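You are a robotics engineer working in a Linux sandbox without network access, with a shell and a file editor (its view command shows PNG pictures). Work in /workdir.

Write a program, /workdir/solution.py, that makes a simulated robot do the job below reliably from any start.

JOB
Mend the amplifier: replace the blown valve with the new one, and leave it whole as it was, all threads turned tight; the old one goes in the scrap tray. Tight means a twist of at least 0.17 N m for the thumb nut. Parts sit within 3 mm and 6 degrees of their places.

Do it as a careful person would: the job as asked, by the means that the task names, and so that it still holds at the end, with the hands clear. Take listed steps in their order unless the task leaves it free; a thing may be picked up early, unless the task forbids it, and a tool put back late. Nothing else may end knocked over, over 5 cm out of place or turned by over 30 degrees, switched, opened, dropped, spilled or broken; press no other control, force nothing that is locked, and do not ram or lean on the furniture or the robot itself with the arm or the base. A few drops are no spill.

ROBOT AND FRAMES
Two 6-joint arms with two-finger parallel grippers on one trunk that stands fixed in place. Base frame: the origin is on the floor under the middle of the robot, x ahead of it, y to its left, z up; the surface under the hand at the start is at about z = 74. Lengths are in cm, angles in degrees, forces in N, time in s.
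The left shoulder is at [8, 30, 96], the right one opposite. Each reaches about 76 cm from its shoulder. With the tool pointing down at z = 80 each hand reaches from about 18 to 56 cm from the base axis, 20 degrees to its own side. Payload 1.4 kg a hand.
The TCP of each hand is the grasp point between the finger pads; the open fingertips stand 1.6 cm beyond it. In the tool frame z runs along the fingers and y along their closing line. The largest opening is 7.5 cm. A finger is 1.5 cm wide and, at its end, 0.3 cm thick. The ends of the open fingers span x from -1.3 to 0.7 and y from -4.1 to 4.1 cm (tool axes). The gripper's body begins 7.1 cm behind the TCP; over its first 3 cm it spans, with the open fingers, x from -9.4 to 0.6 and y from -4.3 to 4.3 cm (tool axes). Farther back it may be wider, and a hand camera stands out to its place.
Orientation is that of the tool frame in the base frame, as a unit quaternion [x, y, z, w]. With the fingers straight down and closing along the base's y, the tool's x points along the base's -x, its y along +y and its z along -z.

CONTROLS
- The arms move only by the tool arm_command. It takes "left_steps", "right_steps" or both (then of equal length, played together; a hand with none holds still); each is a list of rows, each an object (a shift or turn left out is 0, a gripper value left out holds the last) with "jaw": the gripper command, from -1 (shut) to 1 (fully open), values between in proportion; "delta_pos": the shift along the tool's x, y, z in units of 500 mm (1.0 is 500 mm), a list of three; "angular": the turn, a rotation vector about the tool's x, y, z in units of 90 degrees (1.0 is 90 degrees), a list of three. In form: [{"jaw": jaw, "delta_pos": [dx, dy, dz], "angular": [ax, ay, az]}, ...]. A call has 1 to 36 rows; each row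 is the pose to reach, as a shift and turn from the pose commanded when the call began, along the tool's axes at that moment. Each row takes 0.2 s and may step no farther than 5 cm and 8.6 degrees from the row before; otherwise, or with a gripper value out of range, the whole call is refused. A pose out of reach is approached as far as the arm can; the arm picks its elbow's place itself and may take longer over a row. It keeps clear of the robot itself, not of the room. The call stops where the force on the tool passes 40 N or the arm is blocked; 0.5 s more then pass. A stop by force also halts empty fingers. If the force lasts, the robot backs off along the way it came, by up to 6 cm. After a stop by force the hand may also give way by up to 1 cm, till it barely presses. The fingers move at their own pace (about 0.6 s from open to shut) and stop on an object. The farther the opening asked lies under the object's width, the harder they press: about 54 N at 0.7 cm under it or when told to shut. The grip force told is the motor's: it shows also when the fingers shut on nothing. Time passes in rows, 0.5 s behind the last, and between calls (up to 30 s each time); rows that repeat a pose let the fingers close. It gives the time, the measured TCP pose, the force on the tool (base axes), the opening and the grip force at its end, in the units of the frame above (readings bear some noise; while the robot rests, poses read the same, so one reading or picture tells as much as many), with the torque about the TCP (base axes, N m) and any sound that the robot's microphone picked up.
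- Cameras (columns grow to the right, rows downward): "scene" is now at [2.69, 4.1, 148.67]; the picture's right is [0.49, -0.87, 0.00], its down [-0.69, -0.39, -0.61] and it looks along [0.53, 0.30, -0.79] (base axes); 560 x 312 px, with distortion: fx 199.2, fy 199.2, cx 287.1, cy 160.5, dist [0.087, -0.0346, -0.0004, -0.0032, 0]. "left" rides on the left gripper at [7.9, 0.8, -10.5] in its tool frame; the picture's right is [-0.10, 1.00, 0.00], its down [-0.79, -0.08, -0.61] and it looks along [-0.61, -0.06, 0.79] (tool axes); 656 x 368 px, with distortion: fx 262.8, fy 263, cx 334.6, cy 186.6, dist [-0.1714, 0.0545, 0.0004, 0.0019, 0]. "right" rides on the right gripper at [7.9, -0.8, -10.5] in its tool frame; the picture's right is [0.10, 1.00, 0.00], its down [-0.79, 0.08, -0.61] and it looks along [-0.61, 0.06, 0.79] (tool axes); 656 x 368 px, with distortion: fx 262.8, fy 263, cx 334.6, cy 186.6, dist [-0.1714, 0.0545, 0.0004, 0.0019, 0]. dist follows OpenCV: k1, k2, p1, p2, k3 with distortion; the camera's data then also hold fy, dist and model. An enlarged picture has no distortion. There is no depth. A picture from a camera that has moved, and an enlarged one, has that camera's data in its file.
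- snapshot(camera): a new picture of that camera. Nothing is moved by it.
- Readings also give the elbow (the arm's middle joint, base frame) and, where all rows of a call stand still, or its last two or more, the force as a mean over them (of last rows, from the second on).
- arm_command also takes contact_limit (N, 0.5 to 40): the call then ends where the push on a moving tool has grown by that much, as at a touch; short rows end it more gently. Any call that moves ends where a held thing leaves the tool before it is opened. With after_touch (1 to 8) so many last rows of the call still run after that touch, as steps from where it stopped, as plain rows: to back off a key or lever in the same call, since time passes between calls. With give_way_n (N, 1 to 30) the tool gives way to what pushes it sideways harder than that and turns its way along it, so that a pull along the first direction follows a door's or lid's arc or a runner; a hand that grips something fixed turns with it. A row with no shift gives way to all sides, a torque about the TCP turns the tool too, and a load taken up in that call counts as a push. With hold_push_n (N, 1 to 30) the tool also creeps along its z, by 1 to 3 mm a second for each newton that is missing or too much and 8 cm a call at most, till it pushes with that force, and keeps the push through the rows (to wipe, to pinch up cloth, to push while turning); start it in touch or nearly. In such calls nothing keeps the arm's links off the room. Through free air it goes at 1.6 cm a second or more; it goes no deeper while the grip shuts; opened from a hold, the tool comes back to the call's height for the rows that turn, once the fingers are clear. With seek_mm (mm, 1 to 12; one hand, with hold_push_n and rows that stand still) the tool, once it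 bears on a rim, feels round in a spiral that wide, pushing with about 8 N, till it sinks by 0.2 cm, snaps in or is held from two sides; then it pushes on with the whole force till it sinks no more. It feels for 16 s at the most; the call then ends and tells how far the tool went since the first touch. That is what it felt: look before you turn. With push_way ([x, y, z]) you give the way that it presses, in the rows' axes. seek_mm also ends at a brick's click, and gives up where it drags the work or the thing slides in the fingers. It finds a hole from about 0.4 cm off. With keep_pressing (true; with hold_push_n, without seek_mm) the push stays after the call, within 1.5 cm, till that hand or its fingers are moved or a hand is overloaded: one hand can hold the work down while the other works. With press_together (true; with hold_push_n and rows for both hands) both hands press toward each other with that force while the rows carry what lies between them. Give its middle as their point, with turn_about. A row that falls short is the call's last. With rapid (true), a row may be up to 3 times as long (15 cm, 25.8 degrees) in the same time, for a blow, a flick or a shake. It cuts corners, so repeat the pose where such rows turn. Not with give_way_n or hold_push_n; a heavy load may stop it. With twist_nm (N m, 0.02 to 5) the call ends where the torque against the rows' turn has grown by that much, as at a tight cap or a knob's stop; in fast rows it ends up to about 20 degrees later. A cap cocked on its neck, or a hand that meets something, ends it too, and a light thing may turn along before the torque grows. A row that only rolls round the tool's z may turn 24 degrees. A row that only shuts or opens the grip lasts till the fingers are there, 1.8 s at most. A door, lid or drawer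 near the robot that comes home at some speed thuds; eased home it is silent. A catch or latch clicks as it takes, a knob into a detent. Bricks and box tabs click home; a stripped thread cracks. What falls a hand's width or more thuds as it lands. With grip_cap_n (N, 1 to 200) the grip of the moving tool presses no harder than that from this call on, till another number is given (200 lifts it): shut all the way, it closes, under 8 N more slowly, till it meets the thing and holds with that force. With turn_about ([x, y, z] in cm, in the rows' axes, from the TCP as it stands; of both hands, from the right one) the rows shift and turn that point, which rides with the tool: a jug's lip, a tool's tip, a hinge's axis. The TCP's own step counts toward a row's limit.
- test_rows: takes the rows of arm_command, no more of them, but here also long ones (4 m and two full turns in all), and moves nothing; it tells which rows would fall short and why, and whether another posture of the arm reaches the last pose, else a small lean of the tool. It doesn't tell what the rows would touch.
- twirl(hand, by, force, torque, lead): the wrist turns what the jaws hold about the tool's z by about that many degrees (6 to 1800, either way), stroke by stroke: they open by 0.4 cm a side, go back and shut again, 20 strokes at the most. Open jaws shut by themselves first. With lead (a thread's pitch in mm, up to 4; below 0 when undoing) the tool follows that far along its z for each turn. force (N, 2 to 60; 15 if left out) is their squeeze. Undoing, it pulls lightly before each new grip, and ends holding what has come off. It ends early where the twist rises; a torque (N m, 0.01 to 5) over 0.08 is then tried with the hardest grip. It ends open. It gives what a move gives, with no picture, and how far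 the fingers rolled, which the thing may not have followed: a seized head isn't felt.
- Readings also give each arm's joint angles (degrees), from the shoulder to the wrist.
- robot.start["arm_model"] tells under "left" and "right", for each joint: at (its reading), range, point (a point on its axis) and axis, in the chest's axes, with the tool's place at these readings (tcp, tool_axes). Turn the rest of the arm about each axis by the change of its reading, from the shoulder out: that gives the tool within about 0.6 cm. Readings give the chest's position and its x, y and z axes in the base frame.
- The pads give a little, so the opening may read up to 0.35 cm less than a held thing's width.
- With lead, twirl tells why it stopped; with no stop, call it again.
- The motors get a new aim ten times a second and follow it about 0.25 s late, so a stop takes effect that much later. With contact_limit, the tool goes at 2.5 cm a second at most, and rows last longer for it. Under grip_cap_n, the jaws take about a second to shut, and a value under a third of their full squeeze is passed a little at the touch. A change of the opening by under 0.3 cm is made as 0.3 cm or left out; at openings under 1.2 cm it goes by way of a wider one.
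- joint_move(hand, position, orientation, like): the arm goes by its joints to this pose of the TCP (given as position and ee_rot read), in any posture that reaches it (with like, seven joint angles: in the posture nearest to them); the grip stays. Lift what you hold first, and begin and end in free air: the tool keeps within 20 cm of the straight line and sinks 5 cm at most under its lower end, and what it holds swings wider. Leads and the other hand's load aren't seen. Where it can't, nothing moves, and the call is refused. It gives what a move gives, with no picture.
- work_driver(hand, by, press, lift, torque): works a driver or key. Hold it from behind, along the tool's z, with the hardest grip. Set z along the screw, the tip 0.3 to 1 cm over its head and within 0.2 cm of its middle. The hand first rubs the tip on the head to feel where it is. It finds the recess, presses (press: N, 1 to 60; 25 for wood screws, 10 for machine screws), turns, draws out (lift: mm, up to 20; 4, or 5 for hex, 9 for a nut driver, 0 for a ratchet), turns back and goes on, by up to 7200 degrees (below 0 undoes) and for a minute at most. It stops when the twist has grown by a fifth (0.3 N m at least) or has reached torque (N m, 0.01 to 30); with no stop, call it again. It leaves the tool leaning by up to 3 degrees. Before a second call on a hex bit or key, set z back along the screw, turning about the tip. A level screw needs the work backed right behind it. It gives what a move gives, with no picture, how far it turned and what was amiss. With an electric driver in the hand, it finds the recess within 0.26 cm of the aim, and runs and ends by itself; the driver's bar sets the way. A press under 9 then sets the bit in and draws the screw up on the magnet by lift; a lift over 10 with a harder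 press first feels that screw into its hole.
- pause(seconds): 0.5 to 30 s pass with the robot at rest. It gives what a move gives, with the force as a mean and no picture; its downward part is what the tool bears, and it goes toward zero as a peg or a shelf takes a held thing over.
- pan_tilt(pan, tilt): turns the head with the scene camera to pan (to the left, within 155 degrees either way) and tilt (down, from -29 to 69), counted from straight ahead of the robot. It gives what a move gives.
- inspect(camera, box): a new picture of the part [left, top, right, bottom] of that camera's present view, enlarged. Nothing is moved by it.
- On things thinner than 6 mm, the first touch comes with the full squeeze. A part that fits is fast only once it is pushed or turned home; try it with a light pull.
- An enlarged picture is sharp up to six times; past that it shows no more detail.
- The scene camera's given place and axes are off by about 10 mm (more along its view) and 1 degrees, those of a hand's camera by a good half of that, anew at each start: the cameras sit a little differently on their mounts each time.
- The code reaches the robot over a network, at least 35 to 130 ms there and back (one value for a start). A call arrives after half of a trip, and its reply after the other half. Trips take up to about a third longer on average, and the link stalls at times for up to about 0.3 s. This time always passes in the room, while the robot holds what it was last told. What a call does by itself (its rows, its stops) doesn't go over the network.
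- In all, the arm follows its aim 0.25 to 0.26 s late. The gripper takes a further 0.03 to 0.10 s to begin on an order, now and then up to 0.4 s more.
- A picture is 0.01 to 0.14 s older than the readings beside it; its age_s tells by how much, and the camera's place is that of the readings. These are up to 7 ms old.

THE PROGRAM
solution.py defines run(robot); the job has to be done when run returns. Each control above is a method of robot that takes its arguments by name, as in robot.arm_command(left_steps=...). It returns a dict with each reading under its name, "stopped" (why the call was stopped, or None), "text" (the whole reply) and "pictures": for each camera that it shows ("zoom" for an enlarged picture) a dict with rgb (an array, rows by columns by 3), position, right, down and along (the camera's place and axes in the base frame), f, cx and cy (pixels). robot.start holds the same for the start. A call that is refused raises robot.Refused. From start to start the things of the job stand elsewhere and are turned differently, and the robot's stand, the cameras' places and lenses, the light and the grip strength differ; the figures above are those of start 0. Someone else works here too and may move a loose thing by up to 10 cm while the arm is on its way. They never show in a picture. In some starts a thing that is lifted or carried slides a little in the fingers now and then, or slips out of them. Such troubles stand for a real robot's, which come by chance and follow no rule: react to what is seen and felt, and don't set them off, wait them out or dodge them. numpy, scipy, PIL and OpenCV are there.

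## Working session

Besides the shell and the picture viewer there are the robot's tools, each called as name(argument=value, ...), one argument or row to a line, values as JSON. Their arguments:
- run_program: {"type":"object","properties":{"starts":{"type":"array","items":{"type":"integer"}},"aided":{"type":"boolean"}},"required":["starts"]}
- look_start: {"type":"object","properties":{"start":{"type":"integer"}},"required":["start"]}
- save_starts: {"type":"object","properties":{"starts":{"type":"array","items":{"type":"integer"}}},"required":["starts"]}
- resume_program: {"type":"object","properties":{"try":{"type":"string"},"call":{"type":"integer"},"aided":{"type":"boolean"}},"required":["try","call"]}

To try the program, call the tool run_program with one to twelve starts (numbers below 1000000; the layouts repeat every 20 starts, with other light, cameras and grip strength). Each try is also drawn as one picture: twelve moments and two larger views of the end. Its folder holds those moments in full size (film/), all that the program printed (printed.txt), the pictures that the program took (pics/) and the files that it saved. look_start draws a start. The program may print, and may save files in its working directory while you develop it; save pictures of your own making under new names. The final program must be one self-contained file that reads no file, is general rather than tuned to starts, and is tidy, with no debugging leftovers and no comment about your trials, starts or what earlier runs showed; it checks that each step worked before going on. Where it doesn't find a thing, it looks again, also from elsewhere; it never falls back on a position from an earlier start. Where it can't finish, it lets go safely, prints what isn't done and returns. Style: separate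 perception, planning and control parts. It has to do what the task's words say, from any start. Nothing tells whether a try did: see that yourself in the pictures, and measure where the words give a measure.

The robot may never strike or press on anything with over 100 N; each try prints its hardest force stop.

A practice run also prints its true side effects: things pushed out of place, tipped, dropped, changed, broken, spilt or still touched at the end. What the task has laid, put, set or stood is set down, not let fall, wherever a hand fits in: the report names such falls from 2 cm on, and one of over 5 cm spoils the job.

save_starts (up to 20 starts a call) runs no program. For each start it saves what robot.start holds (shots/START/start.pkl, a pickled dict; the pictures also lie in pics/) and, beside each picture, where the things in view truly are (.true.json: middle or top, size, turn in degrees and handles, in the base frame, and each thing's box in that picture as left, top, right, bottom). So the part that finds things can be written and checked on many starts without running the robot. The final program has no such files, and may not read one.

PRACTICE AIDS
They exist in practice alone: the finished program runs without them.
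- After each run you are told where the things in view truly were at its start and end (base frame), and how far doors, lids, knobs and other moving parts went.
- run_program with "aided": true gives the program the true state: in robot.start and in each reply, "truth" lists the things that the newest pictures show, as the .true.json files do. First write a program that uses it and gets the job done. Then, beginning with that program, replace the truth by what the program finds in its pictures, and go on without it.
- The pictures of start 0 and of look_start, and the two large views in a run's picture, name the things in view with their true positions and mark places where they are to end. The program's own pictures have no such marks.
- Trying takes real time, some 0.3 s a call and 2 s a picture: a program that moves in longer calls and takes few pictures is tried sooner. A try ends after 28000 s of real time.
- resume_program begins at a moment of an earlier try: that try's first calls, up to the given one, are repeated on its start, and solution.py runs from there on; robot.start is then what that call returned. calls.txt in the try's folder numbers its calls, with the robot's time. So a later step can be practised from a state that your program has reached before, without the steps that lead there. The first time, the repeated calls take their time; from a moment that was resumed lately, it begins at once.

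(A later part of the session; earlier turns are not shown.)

```bash
cd /workdir/dev; cat p8_skills.py
```

```text
# =============================================================================
# Control: moving about and looking
# =============================================================================

def required(plan, purpose):
    if plan is None:
        raise Trouble(f"found no way to {purpose}")
    return plan


class Lookout:
    """Moves the arms through free air and keeps the world up to date from pictures."""

    def __init__(self, rig):
        self.rig, self.arms, self.calibration = rig, rig.arms, rig.calibration
        self.world = World(rig.calibration, rig.arms)
        self.planner = Planner(self.world)

    def travel(self, arm, goal, opening=None, room=2.4):
        path = self.planner.route(arm, goal, max(arm.opening, opening or 0), room)
        arm.droop = np.zeros(6)
        arm.follow(required(path, f"move the {arm.hand} hand there"), step=4.8, opening=opening)

    def rest(self, arm, room=3.5):
        if gap(arm.pose, self.planner.rest_pose(arm.hand))[0] > 4:
            self.travel(arm, self.planner.rest_pose(arm.hand), room=room)

    def rest_arms(self):
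        for arm in self.arms.values():
            self.rest(arm)

    def engage(self, hand):
        """A hand's arm, with the other arm out of its way."""
        self.rest(self.arms[other_hand(hand)])
        return self.arms[hand]

    def picture_of(self, camera, thing, pose=None, margin=8):
        corners = corners_of(self.world.shape(thing))
        return self.rig.picture(camera, apply(thing.pose if pose is None else pose, corners), margin)

    def measure_mount(self, arm):
        """Find where a hand's camera sits from how it sees the fingers at different openings."""
        fit, good = None, 0
        for opening in (7.5, 3.0, 5.0, 4.0):
            if abs(arm.opening - opening) > 0.3:
                arm.play([arm.aim] * 2, opening)
            view = self.rig.picture(arm.hand, apply(arm.pose, [(1, -6, -4), (1, 6, -4), (0, 0, 3)]))
            latest = self.world.fit_fingers(view, fit)
            if latest.support > 0.6:
                fit, good = latest, good + 1
            if good == 2:
                break
        if fit:
            self.calibration.mount[arm.hand] = inverse(fit.pose) @ CAMERA_MOUNT[arm.hand]

    def calibrate(self, arm):
        """Learn an arm's errors by looking at the amplifier from several sides."""
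        target, good = apply(self.world.chassis.pose, (0, 2, 11)), 0
        for tool in self.planner.viewpoints(arm.hand, target, (24, 30, 37, 45), 6, 6):
            self.travel(arm, tool, Arm.OPEN, room=5.5)
            good += self.sight_amplifier(arm.hand)
            if good == 3:
                return
        if not good:
            raise Trouble(f"the {arm.hand} hand's camera does not find the amplifier")

    def sight_amplifier(self, camera):
        return self.world.observe_amplifier(self.picture_of(camera, self.world.chassis)) is not None

    def need_amplifier(self, arm):
        if not self.sight_amplifier(arm.hand):
            raise Trouble("the amplifier is not where it was")

    def sight(self, thing, *cameras):
        """Correct the place of a thing on the table, or look for it if someone has moved it."""
        likely = None
        for camera in cameras:
            fit = self.world.fit_resting(self.picture_of(camera, thing, margin=25), thing, thing.pose, 0.6, 4)
            if fit.amount > 25 and fit.support > thing.sure:
                thing.put(fit.pose)
                return
            if fit.amount > 25 and fit.support > 0.52 and np.linalg.norm(thing.middle(fit.pose) - thing.middle()) < 1.2:
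                likely = fit
        thing.lose()
        self.find_in(self.rig.picture(cameras[0]), thing)
        if likely and not thing.known:
            thing.put(likely.pose)
        if not thing.known:
            raise Trouble(f"the {thing.name} is not where it was")

    def sight_load(self, arm, thing):
        """Correct where a thing sits in the hand."""
        view = self.picture_of(arm.hand, thing, margin=25)
        fit = self.world.fit_gripped(view, thing, 0.25, 2.5)
        if fit.support < 0.75:
            wide = self.world.fit_gripped(view, thing, 0.8, 12)
            fit = wide if wide.support > fit.support + 0.1 else fit
        if fit.support > 0.5:
            thing.put(fit.pose, arm)

    def outlooks(self):
        """Views of the table: from the head, then from the hands."""
        yield self.rig.overview(0.0)
        self.rest_arms()
        for pan in (25.0, -25.0):
            yield self.rig.overview(pan)
        for y, x in zip(*combinations((0, 25, -25), (40, 65))) if self.world.chassis.known else ():
            arm = self.arms["left" if y > 0 else "right"]
            if self.world.load(arm) is None:
                for tool in self.planner.viewpoints(arm.hand, np.array([x, y, TABLE]), (38, 45), 5, 1):
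                    self.travel(self.engage(arm.hand), tool, Arm.OPEN, room=4)
                    yield self.rig.picture(arm.hand)

    def find_near(self, camera, thing, guess):
        """Find out whether, and how, a thing lies near a pose."""
        view, amplifier = self.picture_of(camera, thing, guess, margin=14), thing is self.world.chassis
        pose = self.world.recognise(view, thing, guess[:3, 3] if amplifier else thing.middle(guess), 2.5)
        thing.known = False
        if pose is not None and amplifier:
            self.calibration.place_amplifier(pose)
            thing.known = self.world.observe_amplifier(view) is not None
        elif pose is not None:
            thing.put(pose)
            if len(thing.slopes) > 1 and np.linalg.norm(thing.middle() - view.pose[:3, 3]) > 36:
                self.look_closely(thing)

    def look_closely(self, thing):
        """Check with a hand's camera on a small thing that was made out from afar."""
        target = thing.middle()
        for hand in sorted(HANDS, key=lambda side: np.linalg.norm(target - arm_base(side))):
            for tool in self.planner.viewpoints(hand, target, (20, 25, 31), 3, 2):
                self.travel(self.engage(hand), tool, Arm.OPEN)
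                self.find_near(hand, thing, thing.pose)
                if thing.known:
                    return
        thing.lose()

    def find_in(self, view, thing):
        """Look at the likeliest places in a view for a lost thing."""
        for guess in self.world.guesses(view, thing):
            self.find_near(view.camera, thing, guess)
            if thing.known:
                return

    def survey(self, needed, optional=()):
        """Find the things that are lost, and map the table."""
        for number, view in enumerate(self.outlooks()):
            if number == 0 and self.world.chassis.known:
                self.world.chassis.known = self.sight_amplifier("scene")
            for thing in [*needed, *optional] if number == 0 else needed:
                if not thing.known:
                    self.find_in(self.rig.place_view(view), thing)
            if all(thing.known for thing in needed):
                self.rest_arms()
                self.world.map_table(self.rig.overview(0.0))
                return
        raise Trouble("cannot find the " + " and the ".join(thing.name for thing in needed if not thing.known))


# =============================================================================
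# Control: handling the parts
# =============================================================================

class Fitting:
    """A gripped part on its way down to its seat. `aside` and heights count from that seat."""

    def __init__(self, arm, chassis, part, pose):
        self.arm, self.chassis, self.part, self.handling = arm, chassis, part, HANDLING[part.name]
        self.seat = inverse(chassis.pose) @ pose
        self.aside, self.guided = np.zeros(2), False

    def tool(self, height, offset=(0, 0), spin=0.0):
        return (self.chassis.pose @ shift(*(self.aside + offset), height) @ self.seat @ turn_z(spin)
                @ inverse(self.part.offset))

    def place(self):
        x, y, height = (inverse(self.chassis.pose) @ self.part.pose)[:3, 3] - self.seat[:3, 3]
        return np.array([x, y]), height

    def line_up(self, height):
        self.arm.move(self.tool(height), step=0.6)
        self.arm.settle(self.tool(height), self.part.offset[:3, 3], 0.4 * self.handling.capture, 0.6, tries=4)

    def wiggle(self, height, size):
        """Slide the part to and fro across its place while it bears down lightly."""
        angles = np.radians(144 * np.arange(10))
        tools = [self.tool(height, size * np.array([np.cos(a), np.sin(a)]), 3 * size * (n % 3 - 1))
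                 for n, a in enumerate(angles)] + [self.tool(height)]
        self.arm.play([self.arm.aim_for(tool) for tool in tools for _ in range(2)])

    def lower(self, goal, enough):
        """Go down in short steps toward a height, till the part is below `enough`."""
        search, misses, height = HoleSearch(self.aside, self.handling.capture), 0, self.place()[1]
        while True:
            aim = max(height - 1.4, goal)
            self.arm.move(self.tool(aim), step=0.35 if misses or aim < 1.5 else 0.7, rest=1)
            at, reached = self.place()
            if reached > aim + 0.6 and enough < reached < self.handling.slides and misses % 2 == 0:
                self.wiggle(reached - 0.7, min(0.7, 0.3 + 0.1 * misses))
                (at, sunk), self.guided = self.place(), True
                if sunk < reached - 0.35:
                    self.aside, height = at, sunk
                    continue
            if reached < enough and aim < goal + 0.6:
                break
            if reached <= aim + 0.6:
                height = aim
                continue
            misses += 1
            if misses > 14:
                raise Trouble(f"the {self.part.name} does not go on")
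            search.missed(self.aside, at)
            self.aside, height = search.best(), reached + 0.4
            self.line_up(height)
        if misses:
            self.aside, self.guided = at, True


class Hands(Lookout):
    """Grasps, carries, sets down and mates parts."""

    def pinch(self, arm, thing, tool, opening):
        """Close a hand on a thing at a tool pose. Returns False if that has to be planned anew."""
        handling, planned, grasp = HANDLING[thing.name], tool, inverse(thing.pose) @ tool
        self.travel(self.engage(arm.hand), backed_off(tool, HOVER), opening)
        for _ in range(2):
            before, hover = tool, arm.pose
            if self.world.fitted(thing):
                self.need_amplifier(arm)
            else:
                self.sight(thing, arm.hand)
            tool = thing.pose @ grasp
            if ((np.array(gap(planned, tool)) > (1.6, 7)).any() or gap(hover, arm.pose)[0] > 2
                    or self.calibration.margin(arm.hand, tool) < 1.5):
                return False
            if gap(before, tool)[0] < 0.5:
                break
            arm.move(backed_off(tool, HOVER - 1), step=1)
        arm.move(backed_off(tool, 2.5), step=1.2)
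        arm.settle(backed_off(tool, 2.5), PINCH, 0.2, 1.5, tries=2)
        arm.move(tool, step=0.8)
        if gap(arm.pose, tool)[0] > 0.9:
            raise Trouble(f"something keeps the fingers from the {thing.name}")
        arm.settle(tool, PINCH, 0.1, 1.0, tries=3)
        arm.close(handling.force)
        return True

    def grasp(self, thing, hold, pose):
        """Take hold of a thing, at a pose that differs from its own by a spin at most."""
        arm, handling = self.arms[hold.hand], HANDLING[thing.name]
        tool = pose @ handling.grasps[hold.grasp]
        thing.put(pose, thing.carrier)
        if not self.pinch(arm, thing, tool, self.planner.opening(arm.hand, thing, tool)):
            return False
        if not arm.grips(handling.width):
            raise Trouble(f"the fingers missed the {thing.name}")
        thing.grasp = hold.grasp
        return True

    def rescue(self, thing):
        """Take a thing just as it lies, or as it sits in the hand, and leave it handier."""
        rescue, pose = required(self.planner.rescue(thing), f"get at the {thing.name}")
        arm = self.arms[rescue.hand]
        if thing.carrier is None:
            if not self.pinch(arm, thing, rescue.tool, rescue.opening):
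                return
            if not arm.grips(HANDLING[thing.name].width + 0.3, 0.8):
                raise Trouble(f"the fingers missed the {thing.name}")
            thing.put(arm.pose @ inverse(rescue.grasp), arm)
            thing.grasp, thing.bias, arm.droop = None, np.eye(4), np.zeros(6)
            arm.move(raised(arm.pose, HOVER), step=0.6)
        self.travel(arm, raised(pose @ inverse(thing.offset), HOVER))
        self.sight_load(arm, thing)
        self.set_down(arm, thing, raised(pose, TABLE + 0.3 - thing.bottom(pose)))
        if len(thing.slopes) > 1:
            self.look_closely(thing)
        if not thing.known:
            raise Trouble(f"the {thing.name} has rolled away")

    def learn_bias(self, arm, part):
        """A gripped part on its seat is at a known place, which shows how its fit errs."""
        part.bias = np.eye(4)
        if self.sight_amplifier(arm.hand):
            fit = self.world.fit_gripped(self.picture_of(arm.hand, part, margin=25), part, 0.25, 2.5)
            if fit.support > 0.6 and np.linalg.norm(part.middle(fit.pose) - part.middle()) < 0.6:
                part.bias = inverse(arm.pose) @ fit.pose @ inverse(part.pose) @ arm.pose

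    def take_over(self, arm, thing, pose=None):
        """Note that a thing now rides with a hand, whose pads have centred and squared it."""
        grasp = shift(-PINCH) @ inverse(HANDLING[thing.name].grasps[thing.grasp])
        slip = shift(-PINCH) @ inverse(arm.pose) @ (thing.pose if pose is None else pose) @ inverse(grasp)
        x, _, z, _, swing, _ = to_twist(slip)
        thing.put(arm.pose @ shift(PINCH) @ from_twist([x, 0, z, 0, swing, 0]) @ grasp, arm)

    def lift(self, arm, thing):
        """Take a gripped thing straight up off the table or the amplifier."""
        handling, tool = HANDLING[thing.name], arm.pose
        height = handling.lift if self.world.fitted(thing) else HOVER
        arm.droop = np.zeros(6)
        if self.world.fitted(thing) and handling.snaps:
            for rise in (1.2, 2.0, 2.8, 3.6):
                arm.move(raised(tool, rise), step=0.4, rest=1)
                if arm.pose[2, 3] > tool[2, 3] + 0.4 + 0.3 * rise:
                    break
            else:
                arm.relax()
                raise Trouble(f"the {thing.name} does not come out")
        self.take_over(arm, thing, arm.pose @ inverse(tool) @ thing.pose)
        arm.move(raised(tool, max(2.0, arm.pose[2, 3] - tool[2, 3])), step=0.6)
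        arm.move(raised(tool, height), step=1.2)
        arm.settle(raised(tool, height), PINCH, 0.8, 5, tries=1)
        if not arm.grips(handling.width) or arm.pose[2, 3] < tool[2, 3] + height - 1.5:
            raise Trouble(f"the {thing.name} did not come along")
< truncated lines 316-385 >
... pose)
        self.travel(arm, fitting.tool(handling.lift))
        self.need_amplifier(arm)
        self.sight_load(arm, part)
        arm.move(fitting.tool(handling.lift), step=1)
        for catch, following in zip((None, *handling.catches), (*handling.catches, None)):
            if following is None:
                fitting.lower(bottom - 0.6, (bottom + catch) / 2)
                break
            fitting.lower(following + 0.4, following + 1.0)
            if not fitting.guided and (catch is None or catch - following > 5):
                self.sight_amplifier(arm.hand)
            fitting.line_up(following + 0.4)
        if handling.slides:
            fitting.wiggle(bottom - 0.6, 0.3)
        arm.relax()
        part.put(self.world.chassis.pose @ shift(0, 0, bottom) @ fitting.seat, self.world.chassis)

    def press_home(self, arm, part):
        """Push a gripped part down till it snaps in, or at least withstands a light pull."""
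        tool, foot, self.rig.sounds = arm.pose, part.pose[:3, 3], ""
        arm.close(40)
        for force in (12, 21, 27, 32, 36):
            arm.push(tool, foot, force)
            if "snap" in self.rig.sounds:
                break
        arm.push(tool, foot, 0)
        if "snap" not in self.rig.sounds:
            tool = arm.pose
            arm.push(tool, foot, -5)
            risen = arm.pose[2, 3] - tool[2, 3]
            arm.push(tool, foot, 3)
            if risen > 0.3:
                raise Trouble(f"the {part.name} did not snap in")

    def check_seated(self, arm, part):
        """See that a part sits on its seat."""
        self.need_amplifier(arm)
        fit = self.world.fit_seated(self.picture_of(arm.hand, part, margin=20), part)
        off = np.linalg.norm(part.middle(fit.pose) - part.middle(self.world.chassis.pose @ part.seat))
        if fit.support < 0.5 or off > 0.6:
            part.lose()
            raise Trouble(f"the {part.name} does not sit right")


# =============================================================================
# Control: turning a thumb nut
# =============================================================================

class Wrench:
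    """A hand at a thumb nut. Spins count counter-clockwise, in the nut's seat frame."""

    PITCH, FREE = 0.1, 0.6
    FIRM, TIGHT = 200, 0.3

    def __init__(self, arm, chassis, nut, grasp, low, high):
        self.arm, self.chassis, self.nut = arm, chassis, nut
        self.handling = HANDLING[nut.name]
        self.grasp, self.low, self.high = self.handling.grasps[grasp], low, high
        self.middle = self.spin = (low + high) / 2
        self.height = 0.0

    def nut_pose(self, spin=None):
        return self.chassis.pose @ self.nut.seat @ shift(0, 0, self.height) @ turn_z(self.spin if spin is None else spin)

    def tool(self):
        return self.nut_pose() @ self.grasp

    def advance(self, spin, threaded):
        self.height = np.clip(self.height + threaded * self.PITCH * (spin - self.spin) / 360, 0, self.FREE)
        self.spin = spin

    def sweep(self, end, threaded, pull=0.0, step=24):
        """Motor poses for a turn to a spin, following the thread or not."""
        aims, count = [], max(1, int(np.ceil(abs(end - self.spin) / step)))
        for spin in np.linspace(self.spin, end, count + 1)[1:]:
            self.advance(spin, threaded)
            aims.append(self.arm.aim_for(raised(self.tool(), pull)))
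        return aims

    def wind_back(self, spin):
        """Open the fingers and turn them to a spin."""
        self.arm.open(self.handling.opening - 0.1)
        self.arm.droop /= 2
        self.arm.play(self.sweep(spin, False), rapid=True)
        self.arm.settle(self.tool(), PINCH, 0.15, 3.0, tries=1)
        self.arm.settle(self.tool(), PINCH, 0.4, 5.0, tries=3)

    def stroke(self, end, force, pull=0.0, step=24, **options):
        """Grip the nut and turn it toward a spin. Returns the number of turns, and whether it got there."""
        arm, start = self.arm, self.spin
        aims = [arm.aim] * 2 + self.sweep(end, True, pull, step)
        free = arm.play(aims, 0, rapid=True, grip_cap_n=force, **options)
        if not free:
            x_axis = (inverse(self.nut_pose((start + end) / 2)) @ arm.pose @ inverse(self.grasp))[:3, 0]
            self.advance((start + end) / 2 + bearing(x_axis), True)
        self.nut.put(self.nut_pose(), self.chassis)
        if not arm.grips(self.handling.width):
            raise Trouble("the fingers lost the thumb nut")
        return abs(self.spin - start) / 360, free

    def comes_off(self):
        """Pull lightly, and take the nut away if it follows."""
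        self.arm.move(raised(self.tool(), 2.0), step=0.5, rest=1)
        if self.arm.pose[2, 3] < self.tool()[2, 3] + 0.9:
            self.arm.move(raised(self.tool(), 0.2), step=0.5)
            return False
        self.arm.play(self.sweep(self.middle, False, pull=2.2), rapid=True)
        self.arm.move(raised(self.tool(), HOVER), step=1.2)
        self.nut.put(self.arm.pose @ inverse(self.grasp), self.arm)
        return True

    def is_tight(self):
        """Whether a short, slow turn from a fresh and firm grip meets the twist of a tight nut."""
        self.wind_back(min(self.middle + 36, self.high))
        self.arm.play(self.sweep(self.spin - 6, False))
        self.arm.close(self.FIRM)
        return not self.stroke(max(self.spin - 60, self.low), self.FIRM, step=6, twist_nm=self.TIGHT)[1]


# =============================================================================
# The job
# =============================================================================

class Repair(Hands):
    """The steps of the job. Each goes on from whatever state its thing is in."""

    ATTEMPTS = 5

    def __init__(self, rig):
        super().__init__(rig)
        self.holds = {}

    def steps(self):
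        world = self.world
        steps = [("finding the parts", self.prepare, None)]
        steps += [(f"taking off the {part.name}", self.take_off, part) for part in world.covers]
        steps += [("scrapping the blown valve", self.scrap, world.old_valve)]
        steps += [(f"fitting the {part.name}", self.fit_part, part) for part in (world.new_valve, *world.covers[:1:-1])]
        steps += [("tightening a thumb nut", self.fit_nut, nut) for nut in world.nuts[::-1]]
        return steps + [("checking the amplifier", self.finish, None)]

    def wake(self):
        """Raise the hands from wherever they start, and move them out of the head's view."""
        for arm in self.arms.values():
            rises = np.arange(0, 12.1, 2)
            arm.move(raised(arm.pose, rises[self.calibration.margin(arm.hand, raised(arm.pose, rises)) > 0].max(initial=0)))
            self.measure_mount(arm)
            self.rest(arm)

    def prepare(self, _):
        world = self.world
        self.wake()
        self.survey([world.chassis])
        for arm in self.arms.values():
            self.calibrate(self.engage(arm.hand))
        self.rest_arms()
        self.survey([world.chassis, world.tray, world.new_valve], [world.stand])
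        self.planner.allot_spots()

    def wrench_for(self, nut, hold=None):
        hold, low, high = required(self.planner.strokes(nut, hold), "turn the thumb nut")
        wrench = Wrench(self.arms[hold.hand], self.world.chassis, nut, hold.grasp, low, high)
        if self.world.fitted(nut):
            wrench.height = nut.offset[2, 3] - nut.seat[2, 3]
            if not any(self.grasp(nut, hold, wrench.nut_pose()) for _ in range(2)):
                raise Trouble("the amplifier has moved")
        return wrench

    def unscrew(self, nut):
        wrench = self.wrench_for(nut)
        arm, turns = wrench.arm, wrench.height / wrench.PITCH
        if turns == 0:
            self.learn_bias(arm, nut)
        for count in itertools.count():
            if count:
                wrench.wind_back(wrench.low)
            if count % 5 == 1:
                self.sight_amplifier(arm.hand)
            last = turns + (wrench.high - wrench.spin) / 360 > 5.7
            turns += wrench.stroke(wrench.high, wrench.FIRM if count < 2 else 30, pull=0.7 * last)[0]
            if last and wrench.comes_off():
                return
            if turns > 12:
                raise Trouble("the thumb nut does not come off")

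    def take_off(self, part):
        if part.carrier is None:
            return
        if part in self.world.nuts and self.world.fitted(part):
            self.unscrew(part)
        if part not in self.planner.spots or self.planner.transfer(part, self.planner.spot(part)) is None:
            self.planner.allot_spots()
        arm, pose = self.bring(part, lambda: required(self.planner.spot(part), f"put the {part.name} aside"))
        self.holds[part] = Hold(arm.hand, part.grasp)
        self.travel(arm, raised(pose @ inverse(part.offset), HOVER))
        self.sight_load(arm, part)
        self.set_down(arm, part, pose)
        self.sight(part, arm.hand)

    def scrap(self, valve):
        tray = self.world.tray
        for _ in range(3):
            arm, pose = self.bring(valve, self.planner.in_tray)
            in_tray, before = inverse(tray.pose) @ pose, tray.pose
            self.travel(arm, raised(pose @ inverse(valve.offset), HOVER))
            self.sight_load(arm, valve)
            self.sight(tray, arm.hand, "scene")
            if (np.array(gap(before, tray.pose)) < (1.5, 8)).all():
                break
        else:
            raise Trouble("the scrap tray does not stay in its place")
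        self.set_down(arm, valve, tray.pose @ in_tray)
        self.rest(arm)
        if not self.world.tray_is_filled(self.picture_of("scene", tray)):
            valve.lose()
            raise Trouble("the blown valve is not in the tray")
        self.world.things.remove(valve)

    def fit_part(self, part):
        handling, arm = HANDLING[part.name], None
        if not self.world.fitted(part):
            place = self.planner.socket if part is self.world.new_valve else lambda: self.planner.seat(part)
            arm, pose = self.bring(part, place, self.holds.get(part))
            self.mate(arm, part, pose)
            if handling.snaps and angle_between(arm.pose[:3, 2], -UP) > 33:
                self.release(arm, part, self.world.chassis)
                arm = None
        if handling.snaps:
            while arm is None:
                hold, pose = required(self.planner.pressing(part), f"press the {part.name} home")
                arm = self.arms[hold.hand] if self.grasp(part, hold, pose) else None
            self.press_home(arm, part)
        if arm:
            self.release(arm, part, self.world.chassis)
            self.check_seated(arm, part)

    def screw_down(self, wrench):
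        """Turn a nut till it is tight. Returns False if it jams early or never gets there."""
        left = wrench.height / wrench.PITCH - wrench.stroke(wrench.low, 15, pull=-0.25, twist_nm=0.3)[0]
        for count in range(70):
            wrench.wind_back(wrench.high)
            if count % 5 == 0:
                self.sight_amplifier(wrench.arm.hand)
            turns, free = wrench.stroke(wrench.low, 30, pull=-0.25, twist_nm=0.15)
            left -= turns
            if not free and all(wrench.is_tight() for _ in range(3)):
                return left < 2
            if left < -5:
                break
        return False

    def fit_nut(self, nut):
        if self.world.fitted(nut):
            wrench = self.wrench_for(nut)
        else:
            arm, _ = self.bring(nut, lambda: self.planner.seat(nut), self.holds.get(nut))
            wrench = self.wrench_for(nut, Hold(arm.hand, nut.grasp))
            self.mate(arm, nut, wrench.nut_pose(), wrench.FREE)
            wrench.height = wrench.FREE
        tight = self.screw_down(wrench)
        self.release(wrench.arm, nut, self.world.chassis)
        if not tight:
            self.unscrew(nut)
            raise Trouble("the thumb nut did not run down its thread")
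        nut.offset = nut.seat

    def finish(self, _):
        self.rest_arms()
        self.rig.overview(0.0)
        if not self.sight_amplifier("scene"):
            raise Trouble("the amplifier does not look as it did")

    def back_off(self):
        """Note what has slipped, open the hands that carry nothing, and get them into free air."""
        for arm in self.arms.values():
            thing = self.world.load(arm)
            if thing and not arm.grips(HANDLING[thing.name].width, 1.1):
                thing.lose()
            if self.world.load(arm) is None and arm.reading("gripper_force") > 4:
                arm.relax()
                arm.open(min(Arm.OPEN, max(arm.opening + 1.3, 3.5)))
        for arm in sorted(self.arms.values(), key=lambda one: self.world.load(one) is not None):
            arm.move(self.planner.way_out(arm), step=1.0)
            if self.world.load(arm) is None:
                self.rest(arm)

    def recover(self, thing):
        """After a trouble, look at everything afresh."""
        self.back_off()
        world = self.world
        if thing and not thing.known and thing.seat is not None and world.chassis.known:
            self.rig.overview(0.0)
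            seat = world.chassis.pose @ thing.seat
            if np.linalg.norm((thing.pose - seat)[:2, 3]) < 2:
                if world.fit_seated(self.picture_of("scene", thing, seat), thing).support > 0.7:
                    thing.put(seat, world.chassis)
        lost = [one for one in world.things if not one.known and one.carrier is None and one is not world.stand]
        self.survey([world.chassis, *lost])
        self.planner.spots.clear()

    def give_up(self):
        """Put down what is in the hands, if there is a way, and move them clear."""
        for action in (self.back_off, self.put_down, self.back_off):
            try:
                action()
            except Trouble as trouble:
                print(f"While letting go: {trouble}.")

    def put_down(self):
        for arm in self.arms.values():
            thing = self.world.load(arm)
            if thing in self.world.covers:
                self.take_off(thing)
            elif thing:
                self.scrap(thing)

    def run(self):
        """Returns the steps that are not done."""
        steps = self.steps()
        for number, (label, step, thing) in enumerate(steps):
            for attempt in range(self.ATTEMPTS):
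                try:
                    if attempt:
                        self.recover(thing)
                    step(thing)
                    break
                except Trouble as trouble:
                    print(f"While {label}: {trouble}.")
            else:
                self.give_up()
                return [label for label, _, _ in steps[number:]]
        return []


def run(robot):
    undone = Repair(Rig(robot)).run()
    print("Not done: " + "; ".join(undone) + "." if undone else "The amplifier is mended.")
```

```bash
cd /workdir/dev; sed -n 314,388p p8_skills.py; cat p6_world.py
```

```text
        if not arm.grips(handling.width) or arm.pose[2, 3] < tool[2, 3] + height - 1.5:
            raise Trouble(f"the {thing.name} did not come along")

    def hand_over(self, valve, giving, taking):
        giver, taker = self.arms[giving.hand], self.arms[taking.hand]
        grasp, back = VALVE_HANDLING.grasps[taking.grasp], shift(0, 0, -HandOvers.BACK)
        self.sight_load(giver, valve)
        pose, spin = required(self.planner.hand_over(valve, giving, taking), f"pass the {valve.name} across")
        self.travel(giver, pose @ inverse(valve.offset))
        self.travel(taker, valve.pose @ spin @ grasp @ back, VALVE_HANDLING.opening + 0.4)
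        view = self.picture_of(taker.hand, valve, margin=30)
        doubt = self.calibration.camera_doubt(view) + spread(shift(valve.middle()), 0.35, 2)
        fit = fit_body([view], valve.pose, valve.solids, doubt, self.world.surroundings(view, valve), spacing=5)
        pose = (fit.pose if fit.support > 0.6 else valve.pose) @ spin
        taker.move(pose @ grasp @ shift(0, 0, -3), step=1.2)
        taker.settle(pose @ grasp @ shift(0, 0, -3), PINCH, 0.15, 1.5, tries=2)
        taker.move(pose @ grasp, step=0.8)
        taker.settle(pose @ grasp, PINCH, 0.12, 1.5, tries=2)
        taker.close(VALVE_HANDLING.force)
        if not taker.grips(VALVE_HANDLING.width):
            raise Trouble(f"the {taker.hand} hand missed the {valve.name}")
        valve.grasp, valve.bias = taking.grasp, np.eye(4)
        self.take_over(taker, valve, pose)
        giver.open(VALVE_HANDLING.opening)
        giver.move(giver.pose @ back, step=1.2)
        if not taker.grips(VALVE_HANDLING.width):
            raise Trouble(f"the {valve.name} slipped")

    def bring(self, thing, place, liked=None):
        """Get a thing into a hand that can put it at a place. Returns that arm and the pose."""
        for _ in range(12):
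            usual = thing.carrier not in self.arms.values() or thing.grasp is not None
            plan = self.planner.transfer(thing, place(), liked=liked) if usual else None
            if plan is None and not self.world.fitted(thing):
                self.rescue(thing)
                continue
            arm = self.arms[required(plan, f"move the {thing.name}").holds[0].hand]
            if thing.carrier is arm and len(plan.holds) == 1:
                return self.engage(arm.hand), plan.end
            if thing.carrier is arm:
                self.hand_over(thing, *plan.holds[:2])
            elif self.grasp(thing, plan.holds[0], plan.start):
                if self.world.fitted(thing):
                    self.learn_bias(arm, thing)
                self.lift(arm, thing)
        raise Trouble(f"cannot get the {thing.name} in hand")

    def release(self, arm, thing, carrier=None):
        """Let go of a thing where it stands and raise the hand clear of it."""
        arm.relax()
        thing.put(thing.pose, carrier)
        arm.open(HANDLING[thing.name].opening)
        arm.move(backed_off(arm.pose, HOVER), step=1.2)

    def set_down(self, arm, thing, pose):
        """Lower a thing from just above its place till it is borne, and let go."""
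        tool = pose @ inverse(thing.offset)
        arm.move(raised(tool, 1.2), step=1.2)
        lag = arm.pose[2, 3] - tool[2, 3] - 1.2
        if lag > 0.9:
            raise Trouble(f"something lies where the {thing.name} was to go")
        for depth in (0.55, 1.1, 1.7, 2.3):
            arm.move(raised(tool, -depth - lag), step=0.4, rest=1)
            if arm.pose[2, 3] - tool[2, 3] + depth > 0.35:
                self.release(arm, thing)
                thing.come_to_rest()
                return
        raise Trouble(f"nothing bears the {thing.name}")

    def mate(self, arm, part, pose, bottom=0.0):
        """Feel a part down onto its seat, or to `bottom` above it. The hand keeps its grip."""
        handling, fitting = HANDLING[part.name], Fitting(arm, self.world.chassis, part, pose)
        self.travel(arm, fitting.tool(handling.lift))
        self.need_amplifier(arm)
        self.sight_load(arm, part)


# =============================================================================
# Perception: the things of the job and where they are
# =============================================================================

PINCH = np.array([-0.1, 0.0, 0.9])


def standing(period):
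    """The ways to stand for a thing that looks the same after turning by `period`."""
    return turn_z(np.arange(0, period, 15.0))


def lying(middle, height, tilt):
    """The ways to lie for a round thing, with its middle over the origin."""
    return standing(360) @ shift(0, 0, height) @ turn_y(tilt) @ shift(0, 0, -middle)


def brass_patch(view, table_colour, near, radius):
    """A mask of the patch that shows most brass within `radius` of a point."""
    rgb = view.without_glare().blurred(1.0) / table_colour
    brass = rgb[..., 1] - rgb[..., 2] > 0.17 * (rgb[..., 1] + rgb[..., 2] + 0.1)
    patches = ndimage.label(ndimage.binary_fill_holes(ndimage.binary_opening(brass, iterations=2)))[0]
    around = view.outline(shift(near), [disc(0, 0, radius, 0, "brass")])
    return patches == 1 + np.bincount(patches[around], minlength=2)[1:].argmax()


def fit_outline(view, patch, solids, poses):
    """Slide a body level onto a patch, from whichever of some poses covers it best."""
    def middle(mask):
        moments = cv2.moments(mask.astype(np.uint8))
        return view.on_plane(np.array([moments["m10"], moments["m01"]]) / max(moments["m00"], 1), TABLE + 1)

    best, goal = Fit(poses[0]), middle(patch)
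    for pose in poses if patch.any() else ():
        pose = shift(*(goal - pose[:3, 3])[:2], 0) @ pose
        pose = shift(goal - middle(view.outline(pose, solids))) @ pose
        outline = view.outline(pose, solids)
        support = ((outline & patch).sum() / (outline | patch).sum()) ** 2
        if support > best.support:
            best = Fit(pose, support=support, amount=np.sqrt(patch.sum()))
    return best


def face_roughness(view, pose):
    """How much the brightness changes across a nut's top, between its hole and its rim."""
    radii, angles = np.linspace(0.42, 0.98, 15)[:, None], np.linspace(0, 2 * np.pi, 48, endpoint=False)
    points = np.stack(np.broadcast_arrays(radii * np.cos(angles), radii * np.sin(angles), NUT_HEIGHT), -1)
    pixels, depth = view.project(apply(pose, points))
    shade = np.log(view.colours(pixels, round(max(0.7, 0.02 * view.f / depth.mean()), 1)).mean(-1) + 20)
    return np.abs(shade[4:] + shade[:-4] - 2 * shade[2:-2]).max(0).mean()


def right_way_round(view, pose):
    """A nut's pose, turned over if need be. The face that shows is plain unless it bears the collar."""
    facing = unit(apply(inverse(pose), view.pose[:3, 3]))[2]
    if abs(facing) < 0.42:
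        return pose
    over = shift(0, 0, NUT_HEIGHT + COLLAR) @ turn_y(180)
    top_shown = pose if facing > 0 else pose @ over
    return top_shown if face_roughness(view, top_shown) < 0.15 else top_shown @ over


class Thing:
    """A thing of the job. It stands at `offset` from its carrier, or else in the base frame.

    `seat` is its place on the amplifier, `grasp` the number of its latest grasp, and `bias`
    the error, in the tool's frame, of its fit when it is in a hand. A fit with more support
    than `sure` leaves no doubt.
    """

    def __init__(self, name, solids, attitudes, seat=None, bulk=None, sure=0.62):
        self.name, self.solids, self.attitudes, self.seat, self.sure = name, solids, attitudes, seat, sure
        self.bulk, self.balls = bulk or solids, cover(solids)
        self.slopes = np.unique(np.rint(angle_between(attitudes[:, :3, 2], UP)))
        self.known, self.carrier, self.offset = False, None, None
        self.grasp, self.bias = None, np.eye(4)

    @property
    def pose(self):
        return self.offset if self.carrier is None else self.carrier.pose @ self.offset

    def middle(self, pose=None):
        return apply(self.pose if pose is None else pose, bounding_ball(self.solids)[0])

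    def bottom(self, pose):
        return apply(pose, corners_of(self.solids))[:, 2].min()

    def shown_in(self, view):
        return view.without_glare() if self.solids is NUT else view

    def put(self, pose, carrier=None):
        self.known, self.carrier = True, carrier
        self.offset = pose if carrier is None else inverse(carrier.pose) @ pose

    def come_to_rest(self):
        """Tip into the nearest of the ways to rest on a table."""
        axis, middle = self.pose[:3, 2], self.middle()
        tips = self.slopes - angle_between(axis, UP)
        tip = turn(np.radians(tips[np.abs(tips).argmin()]) * unit(np.cross(UP, axis)))
        self.put(shift(middle) @ tip @ shift(-middle) @ self.pose)

    def lose(self):
        self.put(self.pose)
        self.known = False


class World:
    """What is believed about the table, and how pictures correct it."""

    def __init__(self, calibration, arms):
        self.calibration, self.arms, self.table = calibration, arms, TableMap()
        valve_seat, valve_attitudes = shift(0, 0, DECK + 0.1), lying(4, 1.5, 92)
        nut_attitudes = np.vstack([standing(1), lying(0.7, NUT_RADIUS, 90), [shift(0, 0, NUT_HEIGHT) @ turn_y(180)]])
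        self.chassis = Thing("amplifier", CHASSIS, standing(360))
        self.nuts = [Thing("thumb nut", NUT, nut_attitudes, shift(x, 0, DECK + CAGE_HEIGHT)) for x in (-STUD_X, STUD_X)]
        self.cage = Thing("guard cage", CAGE, standing(180), shift(0, 0, DECK), CAGE_BULK)
        self.bar = Thing("keeper bar", BAR, standing(180), shift(0, 0, DECK + SHIELD_HEIGHT), sure=0.7)
        self.shield = Thing("valve shield", SHIELD, np.vstack([standing(1), lying(4.4, 2.04, 90)]), shift(0, 0, DECK))
        self.old_valve = Thing("blown valve", valve_solids("brown"), valve_attitudes, valve_seat, sure=0.73)
        self.new_valve = Thing("new valve", valve_solids("black"), valve_attitudes, valve_seat, sure=0.73)
        self.tray = Thing("scrap tray", TRAY, standing(180), bulk=TRAY_BULK)
        self.stand = Thing("valve stand", STAND, standing(180))
        self.covers = [*self.nuts, self.cage, self.bar, self.shield]
        self.things = [self.chassis, *self.covers, self.old_valve, self.new_valve, self.tray, self.stand]
        self.chassis.carrier, self.chassis.offset = calibration, np.eye(4)
        for part in (*self.covers, self.old_valve):
            part.carrier, part.offset = self.chassis, part.seat

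    def load(self, arm):
        return next((thing for thing in self.things if thing.carrier is arm), None)

    def fitted(self, part):
        return part.carrier is self.chassis

    def present(self):
        return [thing for thing in self.things if (self.chassis if self.fitted(thing) else thing).known]

    def shape(self, thing):
        """A thing's solids with those of the parts fitted to it."""
        return thing.solids + [solid.shifted(part.offset[:3, 3])
                               for part in self.things if part.carrier is thing for solid in part.solids]

    def arm_body(self, arm):
        return np.eye(4), [Balls(*arm_balls(arm.hand, arm.true_joints, arm.opening))]

    def own_bodies(self, view):
        """The robot as a view shows it."""
        return [(np.eye(4), TRUNK)] + [(arm.pose, finger_solids(arm.opening)) if hand == view.camera
                                       else self.arm_body(arm) for hand, arm in self.arms.items()]

    def surroundings(self, view, thing):
        return self.own_bodies(view) + [(other.pose, other.solids) for other in self.present()
                                        if other is not thing and other.carrier is not thing]

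    def map_table(self, view):
        colour, self.table = self.table.colour_in(view), TableMap()
        resting = [(thing.pose, thing.solids) for thing in self.present()]
        self.table.update(view, colour, resting, self.own_bodies(view))

    def fit_fingers(self, view, before=None):
        """Fit the fingers in their own camera's view, going on from an earlier fit."""
        view.pose = CAMERA_MOUNT[view.camera]
        pose, doubt = np.eye(4), spread(view.pose, (0.4, 0.4, 0.7), 0.4)
        if before:
            pose, doubt = before.pose, 2 * before.covariance + 0.003 * doubt
        return fit_body([view], pose, finger_solids(self.arms[view.camera].opening), doubt, spacing=4)

    def observe_amplifier(self, view):
        """Learn from a picture of the amplifier. Returns the fit if it is good enough."""
        calibration = self.calibration
        calibration.loosen_amplifier(0.02, 0.05)
        doubt = 2 * calibration.amplifier_doubt(view) + spread(view.pose, 0.1, 0.3)
        fit = fit_body([view], calibration.amplifier, self.shape(self.chassis), doubt,
                       self.surroundings(view, self.chassis))
        if fit.support < 0.6 or fit.amount < 40 or calibration.surprise(view, fit)[2] > 7:
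            return None
        calibration.learn(view, fit)
        view.pose = calibration.true_camera(view.camera, view.reported, view.joints)
        return fit

    def fit_resting(self, view, thing, guess, distance, angle):
        """Fit a thing that may have slid and turned on the table by about so much."""
        if thing in self.nuts and guess[2, 2] < 0.9:
            patch = brass_patch(view, self.table.colour_in(view), thing.middle(guess), 3 * distance)
            return fit_outline(view, patch, NUT, turn_z(angle * np.arange(-6, 7)) @ guess)
        freedom = spread(shift(thing.middle(guess)), (distance, distance, 0.05), (0.3, 0.3, angle))
        fit = fit_body([thing.shown_in(view)], guess, self.shape(thing), self.calibration.camera_doubt(view) + freedom,
                       self.surroundings(view, thing), spacing=5)
        if thing is not self.chassis:
            # The distance told by its size is about as doubtful as the height of the table.
            ray, sunk = thing.middle(fit.pose) - view.pose[:3, 3], TABLE - thing.bottom(fit.pose)
            fit.pose = shift(0.4 * sunk * ray[2] * ray / (ray @ ray)) @ fit.pose
        return fit

    def fit_gripped(self, view, thing, distance, angle):
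        """Fit a thing that may have slid and swung between the fingers by about so much."""
        tool = self.arms[view.camera].pose
        freedom = spread(tool @ shift(PINCH), (distance, 0.04, distance), (0.4, angle, 0.4))
        bias = tool @ thing.bias @ inverse(tool)
        fit = fit_body([thing.shown_in(view)], bias @ thing.pose, thing.solids, freedom,
                       self.surroundings(view, thing), spacing=5)
        fit.pose = inverse(bias) @ fit.pose
        return fit

    def fit_seated(self, view, part):
        """Fit a part that should be sitting on its seat."""
        pose = self.chassis.pose @ part.seat
        freedom = spread(shift(part.middle(pose)), (0.12, 0.12, 0.5), (1.5, 1.5, 1.5))
        return fit_body([view], pose, part.solids, freedom, self.surroundings(view, part), spacing=5)

    def tray_is_filled(self, view):
        """Whether something covers a part of the tray's floor."""
        x, y = combinations(np.linspace(-5.5, 5.5, 34), np.linspace(-4, 4, 25))
        pixels, depth = view.project(apply(self.tray.pose, np.column_stack([x, y, 0 * x + TRAY_FLOOR])))
        seen = view.contains(pixels) & (view.cast(pixels, self.own_bodies(view))[0] > depth)
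        return (warmth(view.colours(pixels[None])[0][seen]) > -0.08).sum() > 20

    def guesses(self, view, thing):
        """Where in a view a lost thing may be, the likeliest first."""
        found = scan(thing.shown_in(view), self.table, self.shape(thing), thing.attitudes,
                     self.surroundings(view, thing), 4)
        if thing is not self.chassis and thing.offset is not None:
            found.sort(key=lambda hit: 0.003 * np.linalg.norm(thing.middle(hit[1]) - thing.middle()) - hit[0])
        return [pose for score, pose in found if score > 0.1]

    def recognise_nut(self, view, nut, near, radius):
        patch = brass_patch(view, self.table.colour_in(view), near, radius)
        fit = fit_outline(view, patch, NUT, raised(np.concatenate([nut.attitudes, turn_z(7.5) @ nut.attitudes]), TABLE))
        if fit.support < 0.52:
            return None
        pose = right_way_round(view, fit.pose)
        return fit_outline(view, patch, NUT, [raised(pose, TABLE - nut.bottom(pose))]).pose

    def recognise(self, view, thing, near, radius):
        """The pose of a thing that a view shows within `radius` of a point, if it does."""
        if thing in self.nuts:
            return self.recognise_nut(view, thing, near, radius)
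        others, fits = self.surroundings(view, thing), []
        for slope in thing.slopes:
            attitudes = thing.attitudes[np.abs(angle_between(thing.attitudes[:, :3, 2], UP) - slope) < 1]
            found = search(view, self.table, self.shape(thing), attitudes, near, radius, others, 2 if slope > 45 else 1)
            fits += [self.fit_resting(view, thing, guess, 0.8, 8) for score, guess in found if score > 0.15]
        best = max(fits, key=lambda fit: fit.support, default=None)
        return best.pose if best and best.support > thing.sure else None
```

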